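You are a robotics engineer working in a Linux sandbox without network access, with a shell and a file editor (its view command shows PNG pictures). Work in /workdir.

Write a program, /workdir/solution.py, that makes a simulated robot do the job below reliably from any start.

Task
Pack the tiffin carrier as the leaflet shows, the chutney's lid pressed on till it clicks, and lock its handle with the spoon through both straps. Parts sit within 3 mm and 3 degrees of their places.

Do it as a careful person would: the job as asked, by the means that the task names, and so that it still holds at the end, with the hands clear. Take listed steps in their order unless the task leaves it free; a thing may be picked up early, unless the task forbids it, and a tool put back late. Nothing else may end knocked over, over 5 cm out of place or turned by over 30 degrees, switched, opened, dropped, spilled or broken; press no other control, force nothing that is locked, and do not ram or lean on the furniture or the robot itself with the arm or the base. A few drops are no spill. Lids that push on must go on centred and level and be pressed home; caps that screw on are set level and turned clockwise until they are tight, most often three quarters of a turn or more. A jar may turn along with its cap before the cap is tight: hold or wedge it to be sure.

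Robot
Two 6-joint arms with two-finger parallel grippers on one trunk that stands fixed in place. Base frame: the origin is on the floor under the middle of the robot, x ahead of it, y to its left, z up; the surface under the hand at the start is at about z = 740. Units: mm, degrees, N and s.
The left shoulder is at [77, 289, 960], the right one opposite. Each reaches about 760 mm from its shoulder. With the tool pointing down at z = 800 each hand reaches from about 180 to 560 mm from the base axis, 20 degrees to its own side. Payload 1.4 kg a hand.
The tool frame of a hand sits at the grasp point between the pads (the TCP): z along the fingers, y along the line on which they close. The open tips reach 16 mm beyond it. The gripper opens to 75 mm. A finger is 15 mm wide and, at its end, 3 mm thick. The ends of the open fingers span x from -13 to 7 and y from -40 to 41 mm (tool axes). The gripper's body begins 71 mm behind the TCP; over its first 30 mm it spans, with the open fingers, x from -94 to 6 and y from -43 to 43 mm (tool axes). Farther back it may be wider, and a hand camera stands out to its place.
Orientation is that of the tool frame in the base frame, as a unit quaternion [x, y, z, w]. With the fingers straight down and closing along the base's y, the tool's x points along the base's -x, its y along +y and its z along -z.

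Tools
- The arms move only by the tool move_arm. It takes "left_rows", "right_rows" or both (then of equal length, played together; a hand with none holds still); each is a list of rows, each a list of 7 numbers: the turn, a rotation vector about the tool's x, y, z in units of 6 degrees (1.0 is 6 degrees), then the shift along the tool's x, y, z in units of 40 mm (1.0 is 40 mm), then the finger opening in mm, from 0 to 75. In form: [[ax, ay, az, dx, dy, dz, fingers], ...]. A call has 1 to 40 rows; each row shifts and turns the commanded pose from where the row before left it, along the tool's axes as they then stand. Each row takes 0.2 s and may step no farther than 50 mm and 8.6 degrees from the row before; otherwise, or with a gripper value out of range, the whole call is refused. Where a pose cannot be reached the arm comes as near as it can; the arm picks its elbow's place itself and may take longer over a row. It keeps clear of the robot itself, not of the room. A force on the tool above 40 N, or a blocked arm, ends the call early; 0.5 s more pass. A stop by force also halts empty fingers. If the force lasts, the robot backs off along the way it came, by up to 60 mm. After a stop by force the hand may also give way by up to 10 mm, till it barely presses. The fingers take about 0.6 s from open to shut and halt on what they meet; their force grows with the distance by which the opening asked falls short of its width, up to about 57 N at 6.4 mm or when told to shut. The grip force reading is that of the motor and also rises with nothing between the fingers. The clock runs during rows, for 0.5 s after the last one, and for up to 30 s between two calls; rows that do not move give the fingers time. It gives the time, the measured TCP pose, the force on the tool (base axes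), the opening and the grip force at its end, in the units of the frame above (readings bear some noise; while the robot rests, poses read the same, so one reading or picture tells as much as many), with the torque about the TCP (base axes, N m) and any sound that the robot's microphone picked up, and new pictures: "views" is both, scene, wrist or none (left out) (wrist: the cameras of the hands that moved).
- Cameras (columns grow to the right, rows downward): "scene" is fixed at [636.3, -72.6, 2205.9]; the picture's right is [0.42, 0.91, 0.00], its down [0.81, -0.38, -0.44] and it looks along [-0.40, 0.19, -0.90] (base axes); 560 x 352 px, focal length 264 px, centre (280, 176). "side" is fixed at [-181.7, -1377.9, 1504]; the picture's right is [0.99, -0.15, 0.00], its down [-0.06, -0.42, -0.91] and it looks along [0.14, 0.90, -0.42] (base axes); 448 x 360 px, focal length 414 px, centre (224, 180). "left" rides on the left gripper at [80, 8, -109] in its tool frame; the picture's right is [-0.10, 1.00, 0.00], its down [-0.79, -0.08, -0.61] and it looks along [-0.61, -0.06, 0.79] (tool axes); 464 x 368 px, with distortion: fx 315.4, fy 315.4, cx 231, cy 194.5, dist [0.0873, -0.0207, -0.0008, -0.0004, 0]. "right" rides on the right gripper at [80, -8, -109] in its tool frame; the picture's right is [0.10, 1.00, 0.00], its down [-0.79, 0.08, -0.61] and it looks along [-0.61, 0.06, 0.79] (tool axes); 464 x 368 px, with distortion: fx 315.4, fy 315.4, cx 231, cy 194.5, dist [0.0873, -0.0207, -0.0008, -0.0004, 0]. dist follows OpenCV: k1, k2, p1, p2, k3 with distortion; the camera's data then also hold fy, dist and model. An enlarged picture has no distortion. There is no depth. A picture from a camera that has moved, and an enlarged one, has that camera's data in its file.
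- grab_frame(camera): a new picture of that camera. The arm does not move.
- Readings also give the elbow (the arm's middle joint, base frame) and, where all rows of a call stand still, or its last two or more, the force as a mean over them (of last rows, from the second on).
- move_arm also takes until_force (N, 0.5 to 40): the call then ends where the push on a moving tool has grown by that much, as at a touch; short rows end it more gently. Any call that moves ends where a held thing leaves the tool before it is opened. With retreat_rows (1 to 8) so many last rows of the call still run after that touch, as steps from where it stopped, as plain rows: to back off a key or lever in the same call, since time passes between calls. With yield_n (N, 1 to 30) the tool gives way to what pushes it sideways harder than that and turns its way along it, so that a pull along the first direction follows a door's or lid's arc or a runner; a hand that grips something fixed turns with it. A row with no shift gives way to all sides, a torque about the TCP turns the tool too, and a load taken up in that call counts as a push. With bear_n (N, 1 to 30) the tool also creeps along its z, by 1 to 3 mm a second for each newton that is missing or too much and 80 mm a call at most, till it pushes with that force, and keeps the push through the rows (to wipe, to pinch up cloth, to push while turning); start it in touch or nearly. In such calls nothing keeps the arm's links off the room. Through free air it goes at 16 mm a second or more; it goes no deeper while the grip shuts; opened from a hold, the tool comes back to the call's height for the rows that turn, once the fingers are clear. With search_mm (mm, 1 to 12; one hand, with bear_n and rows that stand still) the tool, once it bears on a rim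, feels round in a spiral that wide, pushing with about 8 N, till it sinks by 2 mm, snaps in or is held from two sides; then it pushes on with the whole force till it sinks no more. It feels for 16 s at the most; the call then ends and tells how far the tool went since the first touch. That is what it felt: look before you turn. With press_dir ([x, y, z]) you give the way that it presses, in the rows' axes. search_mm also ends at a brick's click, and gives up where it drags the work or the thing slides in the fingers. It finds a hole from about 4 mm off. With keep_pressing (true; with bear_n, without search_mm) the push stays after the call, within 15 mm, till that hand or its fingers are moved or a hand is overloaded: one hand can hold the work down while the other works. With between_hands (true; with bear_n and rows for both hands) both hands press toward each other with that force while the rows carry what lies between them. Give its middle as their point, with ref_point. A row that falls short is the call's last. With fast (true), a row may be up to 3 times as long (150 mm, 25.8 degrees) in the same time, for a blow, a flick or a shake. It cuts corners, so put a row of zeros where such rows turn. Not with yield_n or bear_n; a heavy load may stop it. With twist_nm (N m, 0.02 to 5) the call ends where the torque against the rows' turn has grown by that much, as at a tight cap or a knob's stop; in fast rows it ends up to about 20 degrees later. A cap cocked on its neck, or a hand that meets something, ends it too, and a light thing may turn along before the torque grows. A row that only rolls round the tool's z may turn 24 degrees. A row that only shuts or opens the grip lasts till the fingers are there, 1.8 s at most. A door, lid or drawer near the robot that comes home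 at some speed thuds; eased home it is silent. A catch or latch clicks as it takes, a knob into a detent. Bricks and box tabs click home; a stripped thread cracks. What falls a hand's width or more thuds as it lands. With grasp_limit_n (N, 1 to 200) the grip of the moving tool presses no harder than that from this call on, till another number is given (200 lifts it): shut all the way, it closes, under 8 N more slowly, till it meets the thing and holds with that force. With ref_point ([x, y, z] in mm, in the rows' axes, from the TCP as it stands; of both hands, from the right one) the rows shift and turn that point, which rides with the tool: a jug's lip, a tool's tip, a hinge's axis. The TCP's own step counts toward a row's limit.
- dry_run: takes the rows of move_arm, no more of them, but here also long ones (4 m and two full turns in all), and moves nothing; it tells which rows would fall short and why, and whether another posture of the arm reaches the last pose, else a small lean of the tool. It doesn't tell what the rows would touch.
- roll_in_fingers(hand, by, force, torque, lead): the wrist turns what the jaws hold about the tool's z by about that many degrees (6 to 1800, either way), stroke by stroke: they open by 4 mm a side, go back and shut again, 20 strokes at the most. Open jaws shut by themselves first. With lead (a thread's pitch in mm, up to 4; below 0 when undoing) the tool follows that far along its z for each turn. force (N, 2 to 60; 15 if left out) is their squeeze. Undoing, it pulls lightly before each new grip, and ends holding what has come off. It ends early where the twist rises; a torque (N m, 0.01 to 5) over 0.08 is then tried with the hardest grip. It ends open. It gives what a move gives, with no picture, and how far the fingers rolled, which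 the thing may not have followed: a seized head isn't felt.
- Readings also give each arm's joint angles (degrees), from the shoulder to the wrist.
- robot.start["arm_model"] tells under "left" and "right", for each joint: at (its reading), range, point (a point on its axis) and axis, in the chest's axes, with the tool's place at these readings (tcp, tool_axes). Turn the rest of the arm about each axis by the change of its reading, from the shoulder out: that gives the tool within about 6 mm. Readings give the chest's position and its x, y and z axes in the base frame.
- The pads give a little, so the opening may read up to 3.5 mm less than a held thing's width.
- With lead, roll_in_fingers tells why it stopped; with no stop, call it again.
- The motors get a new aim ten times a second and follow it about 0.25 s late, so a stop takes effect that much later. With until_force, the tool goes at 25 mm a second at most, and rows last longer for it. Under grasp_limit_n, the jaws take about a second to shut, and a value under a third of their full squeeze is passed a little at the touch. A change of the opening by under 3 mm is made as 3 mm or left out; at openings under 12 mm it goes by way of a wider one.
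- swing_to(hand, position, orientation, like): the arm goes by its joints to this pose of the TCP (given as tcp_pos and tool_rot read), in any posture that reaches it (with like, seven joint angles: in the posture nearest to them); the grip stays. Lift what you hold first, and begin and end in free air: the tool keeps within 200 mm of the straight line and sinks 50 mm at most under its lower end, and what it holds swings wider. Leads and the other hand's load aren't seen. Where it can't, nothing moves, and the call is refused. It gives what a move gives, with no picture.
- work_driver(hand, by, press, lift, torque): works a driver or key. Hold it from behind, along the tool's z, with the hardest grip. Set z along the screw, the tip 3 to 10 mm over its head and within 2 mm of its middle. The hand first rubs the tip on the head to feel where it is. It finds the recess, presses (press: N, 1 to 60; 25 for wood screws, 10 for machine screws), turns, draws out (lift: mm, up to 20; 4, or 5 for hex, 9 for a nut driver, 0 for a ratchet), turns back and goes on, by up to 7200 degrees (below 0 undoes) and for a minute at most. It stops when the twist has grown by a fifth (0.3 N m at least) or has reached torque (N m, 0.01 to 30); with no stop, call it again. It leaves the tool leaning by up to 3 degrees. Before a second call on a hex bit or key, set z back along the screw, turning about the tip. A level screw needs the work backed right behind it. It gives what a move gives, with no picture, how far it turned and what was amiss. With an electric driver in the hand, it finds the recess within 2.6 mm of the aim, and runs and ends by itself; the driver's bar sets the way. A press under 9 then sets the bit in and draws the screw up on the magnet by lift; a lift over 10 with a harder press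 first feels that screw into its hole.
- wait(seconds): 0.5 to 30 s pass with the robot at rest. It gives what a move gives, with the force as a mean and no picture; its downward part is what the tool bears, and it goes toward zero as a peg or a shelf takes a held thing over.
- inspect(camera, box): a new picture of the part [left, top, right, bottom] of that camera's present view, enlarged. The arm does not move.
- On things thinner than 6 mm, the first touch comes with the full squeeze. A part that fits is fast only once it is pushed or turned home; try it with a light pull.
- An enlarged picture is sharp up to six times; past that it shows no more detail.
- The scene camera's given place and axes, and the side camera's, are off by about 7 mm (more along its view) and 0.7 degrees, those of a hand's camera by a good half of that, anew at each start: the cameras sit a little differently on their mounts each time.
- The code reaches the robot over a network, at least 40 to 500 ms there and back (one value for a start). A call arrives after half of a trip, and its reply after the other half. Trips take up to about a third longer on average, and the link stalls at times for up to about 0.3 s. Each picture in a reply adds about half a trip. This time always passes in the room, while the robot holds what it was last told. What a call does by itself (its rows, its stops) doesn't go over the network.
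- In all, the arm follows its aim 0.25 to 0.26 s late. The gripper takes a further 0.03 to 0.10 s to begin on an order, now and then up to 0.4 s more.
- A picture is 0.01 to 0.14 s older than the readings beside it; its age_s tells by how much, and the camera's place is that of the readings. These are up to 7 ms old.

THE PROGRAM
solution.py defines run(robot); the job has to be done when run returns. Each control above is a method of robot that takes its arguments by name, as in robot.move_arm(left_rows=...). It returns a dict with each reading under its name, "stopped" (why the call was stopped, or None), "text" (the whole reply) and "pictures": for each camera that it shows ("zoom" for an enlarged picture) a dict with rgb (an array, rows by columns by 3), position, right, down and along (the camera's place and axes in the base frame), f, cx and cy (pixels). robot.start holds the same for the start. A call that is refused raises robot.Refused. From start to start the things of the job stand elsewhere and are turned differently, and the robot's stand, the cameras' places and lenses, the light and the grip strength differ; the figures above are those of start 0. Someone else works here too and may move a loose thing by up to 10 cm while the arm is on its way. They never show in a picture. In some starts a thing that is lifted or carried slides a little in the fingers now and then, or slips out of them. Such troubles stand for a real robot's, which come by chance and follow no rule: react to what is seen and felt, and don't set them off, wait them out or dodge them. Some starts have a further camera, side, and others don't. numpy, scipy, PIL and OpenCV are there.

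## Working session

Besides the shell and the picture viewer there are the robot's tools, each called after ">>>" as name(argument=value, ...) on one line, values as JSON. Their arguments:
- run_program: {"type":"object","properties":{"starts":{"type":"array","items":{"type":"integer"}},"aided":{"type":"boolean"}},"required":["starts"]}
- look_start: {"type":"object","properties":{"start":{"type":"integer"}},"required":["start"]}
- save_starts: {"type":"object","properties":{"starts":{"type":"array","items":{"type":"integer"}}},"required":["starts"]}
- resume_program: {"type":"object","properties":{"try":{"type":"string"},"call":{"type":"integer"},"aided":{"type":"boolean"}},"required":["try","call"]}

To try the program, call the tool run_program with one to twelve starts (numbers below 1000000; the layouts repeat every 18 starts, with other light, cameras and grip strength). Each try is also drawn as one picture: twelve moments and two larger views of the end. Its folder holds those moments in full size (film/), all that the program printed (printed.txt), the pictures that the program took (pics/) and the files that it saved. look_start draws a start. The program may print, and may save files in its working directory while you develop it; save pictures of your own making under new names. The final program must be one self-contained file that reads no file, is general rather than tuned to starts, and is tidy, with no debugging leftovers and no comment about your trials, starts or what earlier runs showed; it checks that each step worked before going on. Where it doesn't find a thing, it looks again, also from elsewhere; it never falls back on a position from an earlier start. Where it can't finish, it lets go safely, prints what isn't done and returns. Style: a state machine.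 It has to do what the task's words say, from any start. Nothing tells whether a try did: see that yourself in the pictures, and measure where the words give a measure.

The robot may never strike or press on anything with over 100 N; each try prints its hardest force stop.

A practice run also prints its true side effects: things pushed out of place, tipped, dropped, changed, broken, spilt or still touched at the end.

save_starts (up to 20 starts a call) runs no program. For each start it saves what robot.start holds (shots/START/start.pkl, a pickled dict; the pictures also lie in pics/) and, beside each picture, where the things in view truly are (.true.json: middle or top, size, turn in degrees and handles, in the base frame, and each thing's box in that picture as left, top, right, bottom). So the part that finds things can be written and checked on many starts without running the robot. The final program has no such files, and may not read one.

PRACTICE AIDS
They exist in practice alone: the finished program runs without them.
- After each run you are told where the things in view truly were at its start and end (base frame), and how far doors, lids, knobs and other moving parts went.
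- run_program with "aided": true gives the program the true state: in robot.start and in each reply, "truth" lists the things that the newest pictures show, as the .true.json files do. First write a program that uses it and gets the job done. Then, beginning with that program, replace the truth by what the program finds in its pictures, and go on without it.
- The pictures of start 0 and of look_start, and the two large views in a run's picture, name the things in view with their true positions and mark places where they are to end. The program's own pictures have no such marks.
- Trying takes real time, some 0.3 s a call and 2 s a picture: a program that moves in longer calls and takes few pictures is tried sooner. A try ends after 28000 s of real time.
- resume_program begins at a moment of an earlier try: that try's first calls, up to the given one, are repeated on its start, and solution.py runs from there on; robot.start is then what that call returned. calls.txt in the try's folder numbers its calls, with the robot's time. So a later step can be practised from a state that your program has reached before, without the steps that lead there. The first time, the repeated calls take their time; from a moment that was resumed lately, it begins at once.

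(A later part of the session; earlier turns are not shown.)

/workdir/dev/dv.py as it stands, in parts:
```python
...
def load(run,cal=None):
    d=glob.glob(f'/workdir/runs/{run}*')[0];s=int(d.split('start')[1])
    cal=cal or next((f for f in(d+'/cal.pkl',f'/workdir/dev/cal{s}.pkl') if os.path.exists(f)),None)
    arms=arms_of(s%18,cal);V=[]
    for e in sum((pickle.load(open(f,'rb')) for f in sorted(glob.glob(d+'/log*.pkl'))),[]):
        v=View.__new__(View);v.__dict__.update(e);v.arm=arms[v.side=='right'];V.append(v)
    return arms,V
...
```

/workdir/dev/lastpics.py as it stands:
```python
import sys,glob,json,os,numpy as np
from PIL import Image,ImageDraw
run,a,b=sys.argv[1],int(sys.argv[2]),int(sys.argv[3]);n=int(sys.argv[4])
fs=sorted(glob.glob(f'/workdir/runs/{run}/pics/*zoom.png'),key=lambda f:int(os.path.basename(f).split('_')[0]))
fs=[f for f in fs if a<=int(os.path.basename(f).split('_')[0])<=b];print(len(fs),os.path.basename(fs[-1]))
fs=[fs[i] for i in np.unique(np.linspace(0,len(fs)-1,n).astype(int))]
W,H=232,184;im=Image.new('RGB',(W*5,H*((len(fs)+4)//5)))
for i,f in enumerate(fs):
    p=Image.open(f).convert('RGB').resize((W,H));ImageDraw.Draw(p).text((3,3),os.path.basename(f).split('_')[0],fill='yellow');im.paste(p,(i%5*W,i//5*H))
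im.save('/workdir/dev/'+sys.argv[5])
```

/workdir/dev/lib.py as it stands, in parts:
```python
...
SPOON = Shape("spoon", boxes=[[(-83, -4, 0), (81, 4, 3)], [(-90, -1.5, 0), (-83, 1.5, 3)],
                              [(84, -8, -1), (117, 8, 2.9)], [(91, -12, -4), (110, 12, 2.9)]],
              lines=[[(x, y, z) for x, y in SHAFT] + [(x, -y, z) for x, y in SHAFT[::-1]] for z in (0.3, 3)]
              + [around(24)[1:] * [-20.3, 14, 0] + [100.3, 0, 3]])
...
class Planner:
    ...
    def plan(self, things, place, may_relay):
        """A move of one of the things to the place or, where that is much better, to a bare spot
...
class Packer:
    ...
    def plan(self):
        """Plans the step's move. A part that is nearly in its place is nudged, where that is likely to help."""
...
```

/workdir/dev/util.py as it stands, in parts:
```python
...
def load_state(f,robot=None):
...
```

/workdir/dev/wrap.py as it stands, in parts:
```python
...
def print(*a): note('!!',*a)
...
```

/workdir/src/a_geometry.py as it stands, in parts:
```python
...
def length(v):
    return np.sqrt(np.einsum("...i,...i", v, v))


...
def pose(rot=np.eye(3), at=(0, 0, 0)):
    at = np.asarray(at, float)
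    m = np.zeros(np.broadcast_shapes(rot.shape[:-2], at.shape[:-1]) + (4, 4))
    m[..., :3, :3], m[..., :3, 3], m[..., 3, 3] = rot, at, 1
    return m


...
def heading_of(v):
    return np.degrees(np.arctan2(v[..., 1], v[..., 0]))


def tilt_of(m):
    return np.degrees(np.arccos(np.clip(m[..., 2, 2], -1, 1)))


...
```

```bash
cd /workdir && export OMP_NUM_THREADS=1 OPENBLAS_NUM_THREADS=1 && grep "spoon" runs/058_start103/trace.txt | grep "==" | cut -c1-120; cat > dev/t60.py <<'E'
from dv import *
import json
for n,tip,bowl in ((1415,(90,21),(133,136)),(1417,(143,36),(102,141)),(1425,(148,127),(57,37)),(1670,(51,68),(182,101)),(1388,(116,0),(127,137))):
    j=json.load(open(f'/workdir/runs/059_start121/pics/{n}_zoom.json'));P=[]
    for p in (tip,bowl):
        r=np.array(j['along'])+np.array(j['right'])*(p[0]*2-j['cx'])/j['f']+np.array(j['down'])*(p[1]*2-j['cy'])/j['f'];e=np.array(j['position'])
        P.append(e+r*(743-e[2])/r[2])
    print(n,np.round(P)[:,:2].tolist(),round(heading_of(P[1]-P[0])),round(length(P[1]-P[0])))
fs=sorted(glob.glob('/workdir/runs/058_start103/state*plan.pkl'))
for f in fs[-2:]:
    p,_=load_state(f);s,=[t for t in p.room.things if t.shape is SPOON];print(f[-18:],p.number,s.pose[:3,3],heading_of(s.pose[:3,0]),tilt_of(s.pose),heading_of(p.room.frame.pose[:3,0]))
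E
cd dev; python3 t60.py; cd ..; python3 -c "
from PIL import Image;print(Image.open('runs/059_start121/pics/1415_zoom.png').size)"; python3 dev/lastpics.py 059_start121 1225 1388 10 m1.png; sed -n '/def add/,/^$/p;/def off_walls/,/^$/p' src/h_room.py
```

```text
1121 == MOVE 16 spoon r 106,0,-12 90,0,-12 m-1.7 RELAY
1167 == MOVE 16 spoon r 90,9,0 69,10,0 m-2.1 
1415 [[243.0, 291.0], [351.0, 125.0]] -57 199
1417 [[215.0, 317.0], [313.0, 146.0]] -60 197
1425 [[206.0, 298.0], [309.0, 130.0]] -58 197
1670 [[238.0, 275.0], [342.0, 110.0]] -58 195
1388 [[255.0, 64.0], [243.0, -90.0]] -94 155
state1121_plan.pkl 16 [568.42 -90.69 754.98] -73.83163315129083 0.0 -110.82179291590234
state1167_plan.pkl 16 [248.75 118.36 742.32] -89.88477429262744 0.726182550196134 -110.82179291590234
(464, 374)
6 1388_zoom.png
    def add(self, things):
        """Notes things of the job. Others are taken to stand beyond the leftmost of them."""
        self.things += things
        self.left_edge = max(self.left_edge, *(thing.skin[:, 1].max() for thing in things))
        self.fixtures[2:] = [Thing(NEIGHBOURS, shift(0, self.left_edge, TABLE_Z))]

    def off_walls(self, tools, opening, without):
        """Whether the fingertips at these poses neither meet a tin's wall nor have it between them."""
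        tins = [thing for thing in self.things if thing.shape is TIN and thing is not without]
        span = grid(FINGER[0, 1:3], np.linspace(-1, 1, 20) * (opening / 2 + FINGER[0, 4]), FINGER[0, :1])
        return gap_to(tins, transform(tools, span), 1).min(1) > 0.7
```

```bash
cd /workdir && ls && wc -l src/*.py && cat dev/t60.py && ls runs | tail -30
```

```text
__pycache__
dev
pics
runs
shots
solution.py
src
start0
   119 src/a_geometry.py
   131 src/b_shapes.py
    85 src/bb_parts.py
   314 src/c_arm.py
    83 src/d_view.py
   109 src/e_fit.py
   137 src/f_calibrate.py
   174 src/g_find.py
   285 src/h_room.py
   262 src/i_plan.py
   104 src/j_hands.py
   555 src/k_packer.py
  2358 total
from dv import *
import json
for n,tip,bowl in ((1415,(90,21),(133,136)),(1417,(143,36),(102,141)),(1425,(148,127),(57,37)),(1670,(51,68),(182,101)),(1388,(116,0),(127,137))):
    j=json.load(open(f'/workdir/runs/059_start121/pics/{n}_zoom.json'));P=[]
    for p in (tip,bowl):
        r=np.array(j['along'])+np.array(j['right'])*(p[0]*2-j['cx'])/j['f']+np.array(j['down'])*(p[1]*2-j['cy'])/j['f'];e=np.array(j['position'])
        P.append(e+r*(743-e[2])/r[2])
    print(n,np.round(P)[:,:2].tolist(),round(heading_of(P[1]-P[0])),round(length(P[1]-P[0])))
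fs=sorted(glob.glob('/workdir/runs/058_start103/state*plan.pkl'))
for f in fs[-2:]:
    p,_=load_state(f);s,=[t for t in p.room.things if t.shape is SPOON];print(f[-18:],p.number,s.pose[:3,3],heading_of(s.pose[:3,0]),tilt_of(s.pose),heading_of(p.room.frame.pose[:3,0]))
057_start4
057_start5
057_start6
057_start7
057_start8
057_start9
058_start101
058_start102
058_start103
058_start104
058_start105
058_start106
058_start107
058_start108
058_start109
058_start110
058_start111
058_start112
059_start113
059_start114
059_start115
059_start116
059_start117
059_start118
059_start119
059_start120
059_start121
059_start122
059_start123
059_start124
```

```bash
cd /workdir && cat src/i_plan.py
```

```text
# ----------------------------------------------------------------------------------------------
# Planning how a thing is taken up and put down
# ----------------------------------------------------------------------------------------------

class Grip:
    """The ways in which a shape can be held: the hand's poses on it, each with a cost.

    The point of the thing lies between the pads at one of some spots, the deeper the better: x and z in the
    hand's axes. The openings are those on the way in, while holding and on the way out. slack is how far
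    the thing may lie off its pose in the hand's axes. The fingers stay above the floor."""

    def __init__(self, point, spots, width, openings, slack, force=200,
                 headings=(0,), rolls=(0,), roll_cost=1.0, floor=0.5):
        self.approach, self.hold, self.release = openings
        self.point, self.width, self.force, self.slack = point, width, force, slack
        *angles, rank = grid(headings, np.arange(-25, 46, 5), rolls, range(len(spots))).T
        x, z = np.transpose(spots)[:, rank.astype(int)]
        grasps = pose(hand_rotation(*angles), point) @ pose(at=-np.c_[x, 0 * x, z])
        costs = ((angles[1] - 10) / 45) ** 2 + roll_cost * (angles[2] / 20) ** 2 + 0.6 * (z - z.min())
        free = transform(grasps, finger_corners(self.approach).reshape(-1, 3))[..., 2].min(1) > floor
        self.grasps, self.costs = grasps[free], costs[free]

    def holds(self, arm):
        return 0.7 * self.hold + 0.3 * self.width < arm.width < self.width + 2.5

    def close(self, arm):
        arm.fingers(self.hold, self.force)


class SoftGrip(Grip):
    """Food is held as deep as the floor lets it, so that it may slide a little."""

    def __init__(self, shape, deepest, openings, force, most_force, rolls, roll_cost):
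        spots = [((z - 16) / 3.3, z) for z in np.linspace(deepest, 11, 9)]
        super().__init__(shape.middle, spots, 2 * shape.radius, openings, AS_BALL, force,
                         rolls=rolls, roll_cost=roll_cost, floor=-0.4)
        kept = np.unique(self.grasps[:, :3, :3], axis=0, return_index=True)[1]
        self.grasps, self.costs, self.most_force = self.grasps[kept], self.costs[kept], most_force

    def close(self, arm):
        """The fingers may pass a low force limit as they meet the food. They then let go before it keeps a dent."""
        clear = min(arm.opening, self.width + 3.5)
        for _ in range(5):
            arm.fingers(clear)
            super().close(arm)
            if not self.holds(arm) or arm.squeeze < self.most_force and arm.width > self.width - 6.5:
                break


BY_WALL, ACROSS, AS_BALL = (1.2, 0.3, 1.2, 0.5, 1, 0), (1, 0.2, 1, 0.5, 1.5, 0), (1.2, 0, 1.2, 0, 0, 0)
GRIPS = {
    TIN: Grip((0, 58.6, 39), [(-3.6, 7)], 2.8, (24, 0, 13), BY_WALL, headings=(0, 180)),
    LID: Grip((0, 58.6, 13.5), [(-1.6, 12)], 2.8, (24, 0, 13), BY_WALL, headings=(0, 180)),
    PADDU: SoftGrip(PADDU, 6.5, (51, 0, 42), 1, 5, np.arange(-15, 16, 5), roll_cost=1),
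    IDLI: SoftGrip(IDLI, 7.5, (56, 0, 48), 2, 7, np.arange(-8, 9, 4), roll_cost=6),
    LADDU: SoftGrip(LADDU, 7, (46, 0, 37), 2, 7, np.arange(-10, 11, 5), roll_cost=16),
    CUP: Grip((0, 0, 20), [(-3.2, 8)], 44, (58, 34, 51), ACROSS, force=15),
    CAP: Grip((0, 0, 8), [(-0.2, 12.5)], 48, (62, 38, 55), ACROSS, force=12),
    HANDLE: Grip((0, 0, 38), [(-4, 6)], 18, (40, 8, 32), (1, 0.3, 1, 1.5, 1, 0.4),
                 rolls=np.arange(-60, 61, 10), roll_cost=0.15),
    SPOON: Grip((100.5, 0, 2), [(-2.5, 9), (-2, 11)], 28, (44, 18, 38), (1, 0.3, 1, 2, 2, 2),
                headings=(0, 180), rolls=(-4, 0, 4), roll_cost=25, floor=-12),
}
# A spoon that lies too far off to be taken by its bowl is first brought nearer by its shaft.
RELAY_GRIPS = {**GRIPS, SPOON: Grip((28, 0, 1.5), [(-2, 12)], 8, (20, 0, 18), (1, 0.3, 1, 6, 2, 1), force=15,
                                    headings=(0, 180), rolls=np.arange(-40, 41, 4), roll_cost=0.5, floor=-13)}
SPOON_RESTS = 3.5  # height of the shaft of a spoon that lies on the table
SPOON_FALLS = 5.5  # how much higher it is let go
NO_WAY = -99.0
MOST_BRUSH = 1.8   # how far a finger may push a loose thing aside, where there is no better way


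class Move(NamedTuple):
    """A thing's way to a place. The hand's poses lead from free air to the thing and to the place."""
    arm: Arm
    thing: Thing
    grip: Grip
    opening: float
    grasp: np.ndarray
    to_thing: list
    to_place: list
    merit: float


def turned(shape, at, step):
    """The poses in which a shape would look the same."""
    yaws = np.arange(0, 360, step if shape in ROUND else 360 if shape is SPOON else 180)
    return at @ upright(np.zeros(3), yaws)


class Planner:
    """Chooses arm, grasp and heading so that the hand is within reach and clear at both ends."""

    def __init__(self, room):
        self.room, self.failed = room, []

    def merits(self, arm, tools, opening, back, without):
        """How good poses of the hand are, from 0 downward: clear, within reach, and not shutting the other arm in."""
        flat, merits = tools.reshape(-1, 4, 4), np.full(tools.shape[:-2], NO_WAY)
        q = arm.joints_for(np.array([flat, shift(*back) @ flat]), rounds=2)
        margins = arm.margin(q).min(0)
        tips = transform(flat, finger_corners(opening)[:, 0].reshape(-1, 3))[..., 2].min(1)
        index = np.flatnonzero((margins > 0.5) & (tips > TABLE_Z - 2.5))
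        if len(index):
            bulk = hand_points(opening)
            lowest = transform(flat[index], bulk[bulk[:, 2] < -30])[..., 2].min(1) - TABLE_Z
            gaps = np.min([self.room.clearance(flat[index], opening, without), lowest - 10,
                           self.room.elbow_room(arm, q[0, index], opening) - 15], axis=0)
            crowding = np.maximum(0, 230 - length((flat[index, :3, 3] + back - arm.twin.chain.points[0])[:, :2]))
            scraping = np.maximum(0, TABLE_Z - tips[index])
            costs = 12 * np.exp(-gaps / 2.5) + 3 * np.exp(-margins[index] / 2) + crowding / 8 + 0.8 * scraping
            possible = (gaps > -MOST_BRUSH) & self.room.off_walls(flat[index], opening, without)
            merits.flat[index] = np.where(possible, -costs, NO_WAY)
        for failed in self.failed:
            merits -= 4 * np.exp(-np.sum(((tools - failed) / [0.7, 0.7, 0.7, 25]) ** 2, (-2, -1)))
        return merits

    def way_out(self, arm, tool, opening, first, without, held=None):
        """Poses that lead from free air to a pose of the hand, ending with a first step backward."""
        raised = shift(*first) @ tool
        needed = min(4.5, self.room.clearance(tool[None], opening, without)[0] - 0.7)
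        if self.room.clearance(pose(at=np.outer(np.linspace(0, 1, 13), first)) @ tool, opening, without).min() < needed:
            return None
        homeward = unit((arm.chain.points[0] - tool[:3, 3]) * [1, 1, 0])
        for way in (EZ, -tool[:3, 2], unit(EZ + 0.5 * homeward), unit(EZ + tool[:3, 0]), unit(EZ + 2 * homeward)):
            tools = pose(at=np.outer(np.arange(0, 180, 6), way)) @ raised
            gaps = self.room.clearance(tools, opening, without, held, 20)
            q = arm.joints_for(tools)
            passable = (gaps > needed) & (arm.margin(q) > 0) & (self.room.elbow_room(arm, q, opening, held) > 12)
            gaps = np.minimum(gaps, self.room.clearance(tools, 75, without, most=20))
            free = np.flatnonzero(np.logical_and.accumulate(passable) & (gaps > 16))
            if len(free):
                return [tools[free[0]]] * bool(free[0]) + [raised, tool]
        return None

    def way_to(self, arm, tools, costs, opening, back, without=None):
        """The merit of the best of some poses of the hand, and the way there, if any."""
        merits = self.merits(arm, tools, opening, back, without) - costs
        held = arm.held and Thing(arm.held.shape, arm.grasp)
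        for i in np.argsort(-merits, axis=None)[:30]:
            tool = tools.reshape(-1, 4, 4)[i]
            way = merits.flat[i] > NO_WAY and self.way_out(arm, tool, opening, back, without, held)
            if way:
                return merits.flat[i], way
        return NO_WAY, None

    def onward(self, arm, place):
        """A way to a place for the thing in a hand, held as it is."""
        shape = arm.held.shape
        tools = self.room.letting_go(shape, place, turned(shape, place, 5) @ inverse(arm.grasp))
        return self.way_to(arm, tools, 0, arm.grip.release, self.room.way_off(shape, place))[1]

    def way_for_either(self, tools, costs, opening, back, thing):
        """The merit and the way of the better arm for one of some poses on a thing, and that arm."""
        options = [(*self.way_to(arm, tools, costs, opening, back, thing), arm) for arm in self.room.arms]
        return max(options, key=lambda option: option[0])

    def pressing(self, thing):
        """A way, if any, and an arm that bring a corner of the shut fingertips onto the middle of a thing's top."""
        angles = grid(np.arange(0, 360, 10), np.arange(-20, 31, 5))
        corners = np.outer(np.sign(angles[:, 1]), 5 * EX) + FINGER[0, 0] * EZ
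        tools = pose(hand_rotation(*angles.T), transform(thing.pose, thing.shape.top * EZ)) @ pose(at=-corners)
        return self.way_for_either(tools, (angles[:, 1] / 20) ** 2, 0, 30 * EZ, thing)[1:]

    def nudging(self, thing):
        """A move, if any, that takes hold of a thing in a tin; with the pads' corners where room is short."""
        grip, spots = GRIPS[thing.shape], grid((-4, 0, 3.5), [0], (12, 14.5))[:, None, None]
        tools = turned(thing.shape, thing.pose, 10) @ pose(grip.grasps[:, None, :3, :3], grip.point) @ pose(at=-spots)
        slant = 1 - unit(transform(tools, self.room.arms[0].mount[:3, 3]) - tools[..., :3, 3])[..., 2]
        costs = grip.costs[:, None] + np.abs(spots - 11 * EZ) @ [0.5, 0, 0.6] + 4 * slant
        merit, way, arm = self.way_for_either(tools, costs, grip.release, LIFT, thing)
        return way and Move(arm, thing, grip, grip.release, inverse(thing.pose) @ way[-1], way, way, merit)

    def placings(self, arm, things, grip, place, back):
        """Merits and poses of the hand with one of the things at a place, by grasp and heading."""
        shape, gone = things[0].shape, things[0] if len(things) == 1 else None
        tools = self.room.letting_go(shape, place, turned(shape, place, 5) @ grip.grasps[:, None])
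        return self.merits(arm, tools, grip.release, back, gone) - grip.costs[:, None], tools

    def takings(self, arm, thing, grip, at, wanted, opening):
        """Merits and poses of the hand on a thing that stands somewhere, for the wanted grasps."""
        tools = turned(thing.shape, at, 10) @ grip.grasps[:, None]
        merits = np.full(tools.shape[:2], NO_WAY)
        merits[wanted] = self.merits(arm, tools[wanted], opening, 60 * EZ, thing)
        return merits, tools

    def move(self, arm, thing, grip, placings, back, snug):
        """The best way for an arm to bring a thing to its place, if any. Snug fingers open no wider than they must."""
        (placing, at_place), opening = placings, grip.release if snug else grip.approach
        taking, at_thing = self.takings(arm, thing, grip, thing.pose, placing.max(1) > NO_WAY, opening + 4 * (not snug))
        for _ in range(40):
            totals = taking.max(1) + placing.max(1)
            i = totals.argmax()
            if totals[i] <= NO_WAY:
                break
            j, k = taking[i].argmax(), placing[i].argmax()
            backward = 65 * unit(EZ - 2 * at_thing[i, j, :3, 2])
            if self.room.on_carrier(thing.pose):
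                backward = self.room.way_off(thing.shape, thing.pose)
            held = Thing(thing.shape, inverse(grip.grasps[i]))
            to_thing = self.way_out(arm, at_thing[i, j], opening, backward, thing, held if snug else None)
            to_place = self.way_out(arm, at_place[i, k], grip.release, back, thing, held)
            if to_thing and to_place:
                return Move(arm, thing, grip, opening, grip.grasps[i], to_thing, to_place, totals[i] - 3 * snug)
            (placing if to_thing else taking)[i, k if to_thing else j] = NO_WAY
        return None

    def best_move(self, things, grip, placings, back):
        moves, roomy = [], max(merits.max() for merits, _ in placings.values()) - 5
        for snug in (True,) if self.room.on_carrier(things[0].pose) else (False, True):
            moves += filter(None, [self.move(arm, thing, grip, placings[arm], back, snug)
                                   for arm in placings for thing in things])
            if any(move.merit > roomy for move in moves):
                break
        return max(moves, key=lambda move: move.merit, default=None)

    def plan(self, things, place, may_relay):
        """A move of one of the things to the place or, where that is much better, to a bare spot
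        from which a hand can take it there. Also tells which of the two it is."""
        shape = things[0].shape
        grip, relay_grip, back = GRIPS[shape], RELAY_GRIPS[shape], self.room.way_off(shape, place)
        placings = {arm: self.placings(arm, things, grip, place, back) for arm in self.room.arms}
        direct = self.best_move(things, grip, placings, back)
        best, to_beat = direct, direct.merit + 2 if direct else NO_WAY
        if not may_relay or max(merits.max() for merits, _ in placings.values()) <= to_beat:
            return direct, True
        second = max(placings, key=lambda arm: placings[arm][0].max())
        onward = placings[second][0].max(1)
        for spot in self.relay_spots(things, second):
            resting = shift(z=-SPOON_FALLS * (shape is SPOON)) @ spot
            taking = self.takings(second, things[0], grip, resting, onward > onward.max() - 2, grip.approach + 4)[0]
            rest = (taking.max(1) + onward).max()
            if rest > to_beat:
                at_spot = {arm: self.placings(arm, things, relay_grip, spot, LIFT) for arm in placings}
                move = self.best_move(things, relay_grip, at_spot, LIFT)
                if move and move.merit + rest > to_beat:
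                    best, to_beat = move, move.merit + rest + 1
        return best, best is direct

    def relay_spots(self, things, second):
        """Bare spots that lie well for the arm nearest to the things and for a second arm."""
        shape, (spots, flat) = things[0].shape, self.room.bare
        first = min(self.room.arms, key=lambda arm: min(length(t.middle - arm.chain.points[0]) for t in things))
        free = np.minimum(flat + 12, gap_to(self.room.things, spots + 8 * EZ, 200))
        room = free - (shape.radius if shape in ROUND else 30)
        reaches = [length((spots - arm.chain.points[0])[:, :2]) for arm in (first, second)]
        costs = np.abs(reaches[0] - 400) ** 2 + 1.5 * np.abs(reaches[1] - 360) ** 2 - 200 * np.minimum(room, 60)
        costs += 0.03 * length(spots - self.room.frame.middle) ** 2
        for failed in self.failed:
            costs += 20000 * (length(spots - failed[:3, 3]) < 70)
        costs[(room < 18) | (edge_risk(spots) > 2) | (spots[:, 1] > self.room.left_edge)] = np.inf
        for _ in range(10):
            if np.isfinite(costs.min()):
                spot = spots[costs.argmin()]
                costs[length(spots - spot) < 55] = np.inf
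                for yaw in [0] if shape in ROUND else range(0, 360 if shape is SPOON else 180, 30):
                    at = upright(spot + (SPOON_RESTS + SPOON_FALLS) * (shape is SPOON) * EZ, yaw)
                    footprint = transform(at, thinned(shape.skin, 60))[:, None, :2]
                    if (free - length(footprint - spots[:, :2])).max(1).min() > 16:
                        yield at
```

```bash
cd /workdir && cat src/k_packer.py
```

```text
# ----------------------------------------------------------------------------------------------
# The job
# ----------------------------------------------------------------------------------------------

class Step(NamedTuple):
    """A part's place on the last part of some shape, with x along the spoon toward its bowl."""
    shape: Shape
    base: Shape
    offset: tuple


LEAFLET = [
    Step(TIN, FRAME, (0, 0, 3)),
    *(Step(PADDU, TIN, (x, y, 5)) for y in (-22.6, 22.6) for x in (-22.9, 22.9)),
    Step(TIN, TIN, (0, 0, 42)),
    *(Step(IDLI, TIN, (x, y, 5)) for x, y in ((-25.7, -14.8), (25.7, -14.8), (0, 29.7))),
    Step(TIN, TIN, (0, 0, 42)),
    Step(CUP, TIN, (0, 18, 5)),
    *(Step(LADDU, TIN, (x, -24, 5)) for x in (-24, 24)),
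    Step(CAP, CUP, (0, 0, 19.5)),
    Step(LID, TIN, (0, 0, 42)),
    Step(HANDLE, FRAME, (0, 0, 146)),
    Step(SPOON, FRAME, (0, 0, 150)),
]
CUP_STEP, CAP_STEP = ([step.shape for step in LEAFLET].index(shape) for shape in (CUP, CAP))
KIT = {FRAME: 1, TIN: 3, LID: 1, HANDLE: 1, REST: 1, SPOON: 1, CUP: 1, CAP: 1, PADDU: 4, LADDU: 2, IDLI: 3}
MOST_SETBACKS = 8     # at one step
MOST_PLACINGS = 5     # of a part that lies only a little off its place
MOST_MISS = 2.4       # by which a part is left off its place where the hand has hardly room
HOVER = 8.0           # height over its place at which a part is lined up
SPOON_TIP = np.array([-90, 0, 1.5])


class Packer:
    """The state machine. Each state is a method that returns the next one."""

    def __init__(self, robot):
        self.robot, self.arms = robot, [Arm(robot, side) for side in ("left", "right")]
        self.room = Room(self.arms)
        self.planner = Planner(self.room)
        self.packed, self.misses, self.missing, self.survey_views = {}, {}, [], []
        self.number, self.move, self.direct, self.goal, self.way = 0, None, True, None, None
        self.setbacks, self.placings, self.relays = Counter(), Counter(), Counter()
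        self.clicked, self.unchecked = False, None

    # The carrier

    def base(self, number):
        """The part on which another one lies, or a stand-in where that part belongs."""
        below = [n for n in range(number) if LEAFLET[n].shape is LEAFLET[number].base]
        if not below:
            return self.room.frame
        return self.packed.get(below[-1]) or Thing(LEAFLET[number].base, self.place(below[-1]))

    def place(self, number, share=0.65):
        """A part's place; some share of the way from where its base to where the frame would have it."""
        frame, base = self.room.frame.pose, self.base(number)
        middle = base.pose[:3, 3] + (frame - base.pose)[:3, 3] * [share, share, 0]
        if base.shape is CUP:
            middle = (self.place(CUP_STEP, share) if self.clicked else base.pose)[:3, 3]
        return pose(frame[:3, :3], middle) @ shift(*LEAFLET[number].offset)

    def target(self):
        return self.place(self.number)

    def miss(self, number, part):
        """How far a part is off its place, on its base or in the frame. One that nests has to be all the way down."""
        on_base, in_frame = ((part.pose - self.place(number, share))[:3, 3] for share in (0, 1))
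        aside, height = max(length(on_base[:2]) - 0.4, length(in_frame[:2])), abs(on_base[2])
        off = max(0.9 * aside, 1.45 * height) if part.shape in (TIN, LID) else np.hypot(aside, max(height - 1.5, 0))
        return max(off, tilt_of(part.pose))

    def slides(self, shape):
        """Whether nothing guides a part into its place. The lid, once pressed on, moves with its cup."""
        return shape in CONTENTS and (shape is not CAP or self.clicked)

    def parts(self):
        return [self.room.frame, *self.packed.values()]

    def top(self):
        """The uppermost of frame, tins and lid."""
        return max((part for part in self.parts() if part.shape in (FRAME, TIN, LID)), key=lambda part: part.pose[2, 3])

    def shift_carrier(self, change):
        for thing in [thing for thing in self.room.things if self.room.on_carrier(thing.pose)]:
            thing.pose = change @ thing.pose

    def carrier_shift(self, view, turned_by):
        """How far from where it is thought to be a view shows the carrier."""
        part = self.top() if LEAFLET[self.number].shape in CONTENTS or view.arm.held else self.room.frame
        seen = Thing(part.shape, part.pose)
        try:
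            refit(self.room, seen, [view], [2.5, 2.5, 1, 0, 0, turned_by * (part.shape is FRAME)], original=part)
        except Lost:
            raise Lost(self.room.frame) from None
        return shift(*(seen.pose - part.pose)[:3, 3])

    def align(self, views, turned_by):
        """Corrects where views were taken from, so that they agree about the carrier."""
        for view in views:
            back = inverse(self.carrier_shift(view, turned_by))
            view.pose, view.hand = back @ view.pose, back @ view.hand

    def measure_carrier(self, views):
        """Takes the carrier to stand where the first view shows it."""
        change = self.carrier_shift(views[0], turned_by=1.5)
        self.shift_carrier(change)
        self.align(views[1:], turned_by=1.5)
        if len(views) > 1 and LEAFLET[self.number].shape not in CONTENTS or length(change[:2, 3]) > 5:
            refit(self.room, self.room.frame, views, [0.7, 0.7, 0, 0, 0, 1.5])

    def landmarks(self):
        """The points of the carrier that matter for the present step."""
        shape, top = LEAFLET[self.number].shape, self.top()
        rim = transform(top.pose, 60 * around(24) + top.shape.rings[-1][3] * EZ)
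        straps = transform(self.room.frame.pose, grid([-63.5, 63.5], [-11, 11], np.linspace(150, FRAME.top, 6)))
        return np.vstack([rim, straps]) if shape not in CONTENTS else rim

    # States

    def run(self):
        state = self.survey
        while state:
            state = self.step(state)

    def step(self, state):
        try:
            return state()
        except (Setback, self.robot.Refused) as setback:
            print("Setback:", setback)
            self.setbacks[self.number] += 1
            if isinstance(setback, Lost):
                self.forget(setback.thing)
            if state in (self.fetch, self.nudge):
                self.planner.failed.append(self.move.to_thing[-1])
            if state == self.lower or state == self.bring and not self.direct:
                self.planner.failed.append(self.way[-1])
            return self.recover if self.setbacks[self.number] < 2 * MOST_SETBACKS else self.give_up

    def survey(self):
        """Calibrates the arms and finds everything on the table."""
        room, views = self.room, self.survey_views
        views += room.tour(with_leaflet=True)
        calibration = Calibration(self.arms, views)
        calibration.solve()
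        for arm in self.arms:
            arm.table_colour = table_colour([view for view in views if view.arm is arm])
        things, leaflet = [], find_leaflet(calibration.points, room.rng)
        for shape, count in KIT.items():
            known, near = [leaflet, *things], things[0].pose[:3, 3] if things and shape is not TIN else None
            things += find(shape, views, known, likely_poses(shape, views, known), count, near)
            if not things:
                raise Setback("the frame is not to be seen")
        level = levelling(things)
        for arm in self.arms:
            arm.levelling = level
        room.fixtures[1] = leaflet
        room.add([Thing(t.shape, upright(transform(level, t.pose[:3, 3]), heading_of(t.pose[:3, 0]))) for t in things])
        room.frame, room.floor, room.bare = room.things[0], TABLE_Z, bare_spots(views, room.things)
        self.missing = [(shape, None) for shape, count in KIT.items() if shape is not REST
                        for _ in range(count - sum(thing.shape is shape for thing in things))]
        views.clear()
        return self.orient

    def orient(self):
        """Settles from which of its two like sides the carrier is to take the spoon."""
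        def ease_of(at):
            place, spoon = at @ shift(*LEAFLET[-1].offset), Thing(SPOON, at)
            back = self.room.way_off(SPOON, place)
            merits = [self.planner.placings(arm, [spoon], GRIPS[SPOON], place, back)[0].max() for arm in self.arms]
            return max(merits) - 1.5 * at[1, 0]

        self.room.frame.pose = max(turned(FRAME, self.room.frame.pose, 180), key=ease_of)
        return self.choose

    def choose(self):
        """Turns to the first step that is not done; of like food, the nearest place comes first."""
        waiting = [n for n in range(len(LEAFLET)) if n not in self.packed]
        if self.missing or self.unchecked:
            return self.search if self.missing else self.check
        self.room.park()
        if CAP_STEP in self.packed and not self.clicked:
            return self.press
        if not waiting:
            return self.report
        alike = itertools.takewhile(lambda n: LEAFLET[n].shape is LEAFLET[waiting[0]].shape, waiting)
        self.number = min(alike, key=lambda n: self.place(n)[0, 3])
        return self.plan if self.placings[self.number] <= 2 * MOST_PLACINGS else self.give_up

    def plan(self):
        """Plans the step's move. A part that is nearly in its place is nudged, where that is likely to help."""
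        shape, place = LEAFLET[self.number].shape, self.target()
        loose = [thing for thing in self.room.things if thing.shape is shape and thing not in self.parts()]
        nearest = min(loose, key=lambda thing: length((thing.pose - place)[:3, 3]))
        miss = self.misses[self.number] = self.miss(self.number, nearest)
        again, close = self.room.on_carrier(nearest.pose), miss < 9 or shape is CAP and self.clicked
        sliding = again and self.slides(shape)
        nudging = sliding and self.planner.nudging(nearest)
        good_enough = sliding and miss < min(MOST_MISS, 1.5 - (nudging.merit if nudging else NO_WAY) / 10)
        self.move, self.direct = None, True
        if not (good_enough or close and nudging):
            may_relay = not again and self.relays[self.number] < 2
            self.move, self.direct = self.planner.plan([nearest] if again else loose, place, may_relay)
        if self.move:
            self.way = self.move.to_place
            self.goal = place if self.direct else self.way[-1] @ inverse(self.move.grasp)
            return self.fetch
        if nudging and not good_enough:
            self.move = nudging
            return self.nudge
        if not close:
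            raise Lost(nearest)
        self.packed[self.number] = nearest
        return self.choose

    def fetch(self):
        """Picks the thing up and looks how it lies in the hand."""
        room, arm = self.room, self.move.arm
        seize(room, self.move)
        if not room.on_carrier(arm.held.pose):
            arm.glide(shift(z=15) @ arm.pose, step=5)
        leave(arm)
        look_in_hand(room, arm, scales=(0.5, 1, 3))
        return self.sight if self.direct else self.bring

    def nudge(self):
        """Shifts a part toward its place, as far as the hand has room, without taking it out of its tin."""
        arm, thing = self.move.arm, self.move.thing
        x, y, _ = (self.target() - thing.pose)[:3, 3]
        self.placings[self.number] += 1
        seize(self.room, self.move)
        point, count = arm.grasp[:3, 3], int(np.hypot(x, y) / 5) + 1
        steps = np.linspace([x / count, y / count, 2], [x, y, 2], count)
        goals = pose(at=thing.pose[:3, 3] + steps - transform(arm.pose, point)) @ arm.pose
        gaps = self.room.clearance(goals, arm.grip.release)
        goal = goals[np.logical_and.accumulate(gaps >= min(gaps[0] - 0.5, 0))][-1]
        if count > 1:
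            arm.creep(goal, 10, 1, point)
        arm.settle(goal, 0.5, point, loose=EZ)
        return self.release

    def sight(self):
        """Measures the carrier with the hand that is about to put something on it."""
        room, arm, points = self.room, self.move.arm, self.landmarks()
        room.park()
        if arm.held.shape is SPOON:
            view, = room.views_of(points, FROM_ABOVE)
            room.park()
        else:
            room.travel(arm, room.sighting(arm, self.target() @ inverse(self.goal) @ self.way[0], points))
            view = arm.look_at(points)
        self.measure_carrier([view])
        if arm.held.shape is CAP and not self.clicked:
            refit(room, self.base(self.number), [view], [1.5, 1.5, 0.3, 0, 0, 0])
        change, self.goal = self.target() @ inverse(self.goal), self.target()
        moved = length(twist_between(self.way[-1], change @ self.way[-1])) > 6
        self.way = self.planner.onward(arm, self.goal) if moved else [change @ tool for tool in self.way]
        return self.bring if self.way else self.put_aside

    def put_aside(self):
        """Finds a bare spot for the held thing."""
        arm, self.direct = self.move.arm, False
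        for self.goal in self.planner.relay_spots(self.room.loads(), arm):
            self.way = self.planner.onward(arm, self.goal)
            if self.way:
                return self.bring
        raise Setback("there is no spot for the %s" % arm.held.shape.name)

    def bring(self):
        """Brings the held thing to where its straight way into its place begins."""
        room, arm = self.room, self.move.arm
        enter(room, arm, self.way[:-1])
        threading = self.direct and arm.held.shape is SPOON
        if threading:
            self.watch()
        else:
            look_in_hand(room, arm, scales=(0.3, 1, 3))
        needed = room.letting_go(arm.held.shape, self.goal, hand_for(arm, self.goal, self.way[-1]))
        if length(twist_between(self.way[-1], needed)) > 6:
            raise Setback("the %s has slid in the fingers" % arm.held.shape.name)
        return self.thread if threading else self.lower

    def watch(self):
        """Measures with the other hand's camera how the held thing lies to the carrier."""
        room, (thing,) = self.room, self.room.loads()
        points = np.vstack([self.landmarks(), thinned(thing.skin, 24)])
        if thing.shape is SPOON:
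            points = transform(thing.pose, grid(np.r_[-120:-60:10, -60:101:40], [-8, 8], [4, 14]))
        views = room.views_of(points, FROM_ABOVE, FROM_ABOVE if thing.shape in CONTENTS else FROM_BESIDE)
        self.measure_load(views, np.repeat([1.5, 0 if thing.shape.soft else 1.5], 3))
        room.park()

    def measure_load(self, views, spread):
        self.align(views, turned_by=0.3 if self.move.thing.shape is SPOON else 1)
        refit_load(self.room, self.move.arm, views, spread)

    def lower(self):
        """Lowers the held thing to its place, lining it up just above. Food goes as far down as there
        is room for the fingers."""
        room, arm = self.room, self.move.arm
        shape, point = arm.held.shape, arm.grasp[:3, 3]

        def hand_at(height):
            return shift(z=height) @ hand_for(arm, self.target() if self.direct else self.goal, self.way[-1])

        rise, fall = (self.way[-2:] - hand_at(0))[:, 2, 3]
        hover, into_tin = HOVER + 6 * (shape is CAP), self.direct and shape in CONTENTS
        if into_tin and shape.soft:
            heights = np.linspace(2, fall, 9)
            gaps = room.clearance(np.array([hand_at(height) for height in heights]), arm.grip.release)
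            hover = heights[np.minimum(gaps, 2.5).argmax()]
        arm.way_back[-1] = hand_at(rise)
        own_eye = (self.way[-1] @ arm.mount)[:3, 3]
        watched = not into_tin or self.placings[self.number] or grazing(own_eye, self.way[-1][:3, 3])
        if self.direct and watched:
            self.watch()
        self.placings[self.number] += self.direct
        arm.glide(hand_at(rise - 6))
        arm.settle(hand_at(rise - 6), 0.8, point, loose=EZ)
        if not arm.creep(hand_at(hover), 20, 1.1, point):
            raise Setback("the %s is held up" % shape.name)
        if into_tin and not watched:
            self.measure_carrier([arm.look_at(self.landmarks())])
        arm.settle(hand_at(hover), 0.5, point, tries=10, loose=EZ)
        if not (into_tin and shape.soft):
            arm.creep(hand_at(0 if shape.soft else -1.5), 20, 1, point, tries=1)
        return self.release

    def release(self):
        """Opens the fingers and draws them straight up, away from what they held."""
        arm, (thing,) = self.move.arm, self.room.loads()
        level = (self.target() if self.direct else self.goal)[2, 3]
        x, y, _ = transform(thing.pose, thing.shape.middle * EZ)
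        thing.pose = upright([x, y, level], heading_of(thing.pose[:3, 0]))
        self.room.things.append(thing)
        arm.held, self.unchecked = None, thing if self.direct else None
        self.relays[self.number] += not self.direct
        rise = 40 if thing.shape is SPOON else (arm.way_back[-1] - arm.pose)[2, 3]
        arm.way_back[0 if thing.shape is SPOON else -1:] = [shift(z=rise) @ arm.pose]
        arm.fingers(arm.grip.release)
        leave(arm)
        arm.fingers(75)
        if thing.shape is SPOON and not self.direct:
            self.forget(thing)
        return self.choose

    def thread(self):
        """Pushes the spoon through the straps' holes. It keeps sagging in the fingers, so the other
        hand watches its tip all the way into each hole."""
        room, arm = self.room, self.move.arm

        def advance(tip_x, height=3.0):
            goal = self.target() @ shift(tip_x - SPOON_TIP[0], 0, height) @ inverse(arm.grasp)
            return arm.creep(goal, 20, 1.0, transform(arm.grasp, SPOON_TIP))

        def line_up(tip_x, points, aligned):
            for _ in range(6):
                advance(tip_x)
                view = room.look(aligned.arm, points)
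                view.pose, view.hand = aligned.pose, aligned.hand
                refit_load(room, arm, [view], [0.3, 0.3, 0.3, 0.1, 0.6, 0.1], scales=[1])
                tip = transform(inverse(self.target()) @ arm.pose @ arm.grasp, SPOON_TIP)
                if np.all(np.abs(tip - [tip_x, 0, SPOON_TIP[2] + 3]) < [2.5, 2, 1.2]):
                    break

        self.placings[self.number] += 1
        for face, stops in ((64.8, (16, 4)), (-62.2, (10, 4))):
            points = transform(self.target(), grid(face + np.arange(-10, 31, 8), [-13, 0, 13], [7]))
            for _ in range(4):
                advance(face + stops[0])
                views = room.views_of(points, FROM_ABOVE, FROM_BESIDE)
                self.measure_load(views, [1, 0.5, 0.5, 0.5, 1.2, 0.5])
                for stop in stops:
                    line_up(face + stop, points, views[-1])
                if advance(face - 6):
                    break
            else:
                raise Setback("the spoon is held up")
            room.park()
        advance(SPOON_TIP[0], 1.5)
        arm.settle(shift(z=1) @ self.target() @ inverse(arm.grasp), 0.7, tries=6)
        return self.release

    def press(self):
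        """Presses on the middle of the chutney's lid, harder and harder, until it clicks."""
        room, cap = self.room, self.packed[CAP_STEP]
        way, arm = self.planner.pressing(cap)
        if not way:
            raise Setback("no hand can press on the chutney's lid")
        planned = cap.pose
        arm.fingers(0, 10)
        enter(room, arm, way[:-1])
        refit(room, cap, [arm.look_at(cap.skin)], [1.5, 1.5, 1, 0, 0, 0])
        touch = cap.pose @ inverse(planned) @ way[-1]
        point = transform(inverse(touch) @ cap.pose, CAP.top * EZ)
        arm.creep(shift(z=6) @ touch, 30, 0.8, point, tries=8)
        arm.glide(touch, step=3)
        rest, self.unchecked = arm.q, self.packed.pop(CAP_STEP)
        for force in range(4, 38, 3):
            arm.bear(rest, point, -force * EZ)
            self.clicked = any(sound in arm.reply["text"] for sound in ("click", "snap"))
            if self.clicked:
                break
        arm.bear(rest, point, 0 * EZ)
        leave(arm)
        arm.fingers(75)
        if not self.clicked:
            raise Setback("the chutney's lid has not clicked")
        return self.check

    def check(self):
        """Looks where the thing has come to lie, and whether those beside it still are in their places."""
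        room, thing, level = self.room, self.unchecked, self.top().pose[2, 3]
        parts = {n: t for n, t in self.packed.items() if thing.shape in CONTENTS and t.pose[2, 3] > level}
        parts[self.number] = thing
        covered = parts.pop(CUP_STEP, None) if CAP_STEP in parts else None
        tops = [thinned(t.skin[t.shape.skin[:, 2] > 0.7 * t.shape.top], 12) for t in parts.values()]
        views = room.views_of(np.vstack([self.landmarks(), *tops]), FROM_ABOVE, FROM_ABOVE)
        self.measure_carrier(views)
        for part in reversed(parts.values()):
            rise, tilt = (1, 0) if part.shape.soft else (1.5, 1.5)
            seen = refit(room, part, views, [2, 2, rise, tilt, tilt, 0 if part.shape in ROUND else 1.5])
            if part is thing and not seen:
                raise Setback("the %s is hidden" % thing.shape.name)
        if covered and self.clicked:
            covered.pose = parts[CAP_STEP].pose @ inverse(shift(*LEAFLET[CAP_STEP].offset))
        self.packed[self.number], self.unchecked = thing, None
        for number, part in parts.items():
            placings, fresh = self.placings[number], part is thing and self.slides(part.shape)
            allowed = 6 if placings >= MOST_PLACINGS else 1.8 + 0.1 * placings if fresh else MOST_MISS
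            self.misses[number] = self.miss(number, part)
            if self.misses[number] > allowed:
                del self.packed[number]
        return self.choose

    def forget(self, thing):
        """Notes that a thing has to be looked for. If it was packed, what was to follow it has to wait."""
        if thing in self.room.things:
            self.missing += [(thing.shape, thing.pose[:3, 3])] * (thing.shape is not REST)
            if thing is not self.room.frame:
                self.room.things.remove(thing)
                self.direct = self.direct and thing not in self.parts()
                self.packed = {number: part for number, part in self.packed.items() if part is not thing}
                self.unchecked = None if thing is self.unchecked else self.unchecked

    def recover(self):
        """Backs the hands out, sees what they still hold, and takes the job up again."""
        for arm in self.arms:
            if arm.held:
                arm.fingers(arm.opening, arm.grip.force)
                if not arm.grip.holds(arm):
                    self.missing.append((arm.held.shape, transform(arm.pose, arm.grasp[:3, 3])))
                    arm.fingers(arm.grip.release)
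                    arm.held = None
            leave(arm)
            if not arm.held and arm.opening < 75:
                arm.fingers(75)
        count = self.setbacks[self.number]
        if self.room.loads():
            if self.missing:
                return self.search
            with suppress(Setback):
                self.room.park()
            self.goal, going_on = self.target(), self.direct and count % 3 and count < MOST_SETBACKS
            self.way = going_on and self.planner.onward(self.move.arm, self.goal)
            return self.sight if self.way else self.put_aside
        if count >= MOST_SETBACKS:
            return self.give_up
        return self.survey if not self.room.frame else self.choose if count % 3 else self.review

    def review(self):
        """Looks over the whole table for loose things that are no longer where they were."""
        room = self.room
        with room.keeping_above(TIN.top):
            views = room.tour(with_leaflet=False)
        for thing in [thing for thing in room.things if not room.on_carrier(thing.pose)]:
            try:
                refit(room, thing, best_views(views, thing, 6), [2, 2, 1, 0, 0, 0 if thing.shape in ROUND else 1.5])
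            except Lost:
                self.forget(thing)
        return self.choose

    def look_around(self, spot, level, radius, shape):
        """Views of the surroundings of a spot, from well above whatever may stand there, and their area."""
        with self.room.keeping_above(max(shape.top, TIN.top)):
            views = self.room.views_of(np.r_[spot[:2], level + shape.top / 2] + radius * around(16), *[FROM_ABOVE] * 3)
        return views, spot[:2] + np.array([[-1], [1]]) * (radius + shape.radius + 40)

    def search(self):
        """Looks for a thing around where it last was, then in the carrier, then all over the table."""
        room, (shape, last) = self.room, self.missing[-1]
        if shape is FRAME:
            return self.search_carrier
        known, top, wanted = [room.fixtures[1], *room.things], self.top(), shape is LEAFLET[self.number].shape

        def near(spot):
            views, area = self.look_around(spot, TABLE_Z, 110, shape)
            guesses = likely_poses(shape, views, known, area)
            return find(shape, views, known, guesses, near=None if shape is TIN else room.frame.middle, lost=True)

        def in_carrier():
            level = top.pose[2, 3] + 5 if shape in CONTENTS else self.target()[2, 3]
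            views, area = self.look_around(top.middle, level, 55, shape)
            guesses = [(0.25, self.target())] * wanted
            guesses += likely_poses(shape, views, known, area, [level + rise for rise in (0, 10, 20, 30)])
            return find(shape, views, known, [guess for guess in guesses if room.on_carrier(guess[1])], lost=True)

        found = last is not None and (near(last) or in_carrier())
        if not found:
            with room.keeping_above(TIN.top):
                views = room.tour(with_leaflet=False)
            for _, guess in likely_poses(shape, views, known, WHOLE_TABLE)[:5]:
                found = found or near(transform(guess, shape.middle))
        if not found:
            raise Setback("the %s is not to be seen" % shape.name)
        room.add(found)
        self.missing.pop()
        if wanted and self.miss(self.number, found[0]) < 6:
            self.unchecked = found[0]
        unmoved = last is not None and length(found[0].pose[:3, 3] - last) < 8 and not room.on_carrier(found[0].pose)
        return self.recover if room.loads() else self.review if unmoved and self.setbacks[self.number] else self.choose

    def search_carrier(self):
        room, top, old = self.room, self.top(), self.room.frame.pose
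        views, area = self.look_around(room.frame.middle, TABLE_Z, 130, FRAME)
        others = [thing for thing in room.things if not room.on_carrier(thing.pose)]
        new = find_carrier((top.pose - old)[2, 3] + top.shape.rings[-1][3], views, others, area)
        if new is None:
            raise Setback("the carrier is not to be seen")
        self.shift_carrier(max(turned(FRAME, new, 180), key=lambda at: at[:3, 0] @ old[:3, 0]) @ inverse(old))
        self.missing.pop()
        return self.recover if room.loads() else self.choose

    def give_up(self):
        """Sets down what a hand still holds, right below where it is."""
        for arm in self.arms:
            if arm.held:
                raised, height = arm.pose, self.room.loads()[0].skin[:, 2].min() - TABLE_Z
                with suppress(Setback, self.robot.Refused):
                    arm.creep(shift(z=-height) @ raised, 10, 3, tries=0)
                with suppress(Setback, self.robot.Refused):
                    arm.fingers(arm.grip.approach)
                    arm.glide(raised)
                arm.held = None
        return self.report

    def report(self):
        undone = [step.shape.name + (" off its place" if number in self.packed else " not packed")
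                  for number, step in enumerate(LEAFLET) if number not in self.packed or self.misses[number] > 3]
        undone += ["chutney lid not pressed on"] * (not self.clicked)
        print("Not done: " + ", ".join(undone) if undone else "The carrier is packed and locked.")


def run(robot):
    Packer(robot).run()
```

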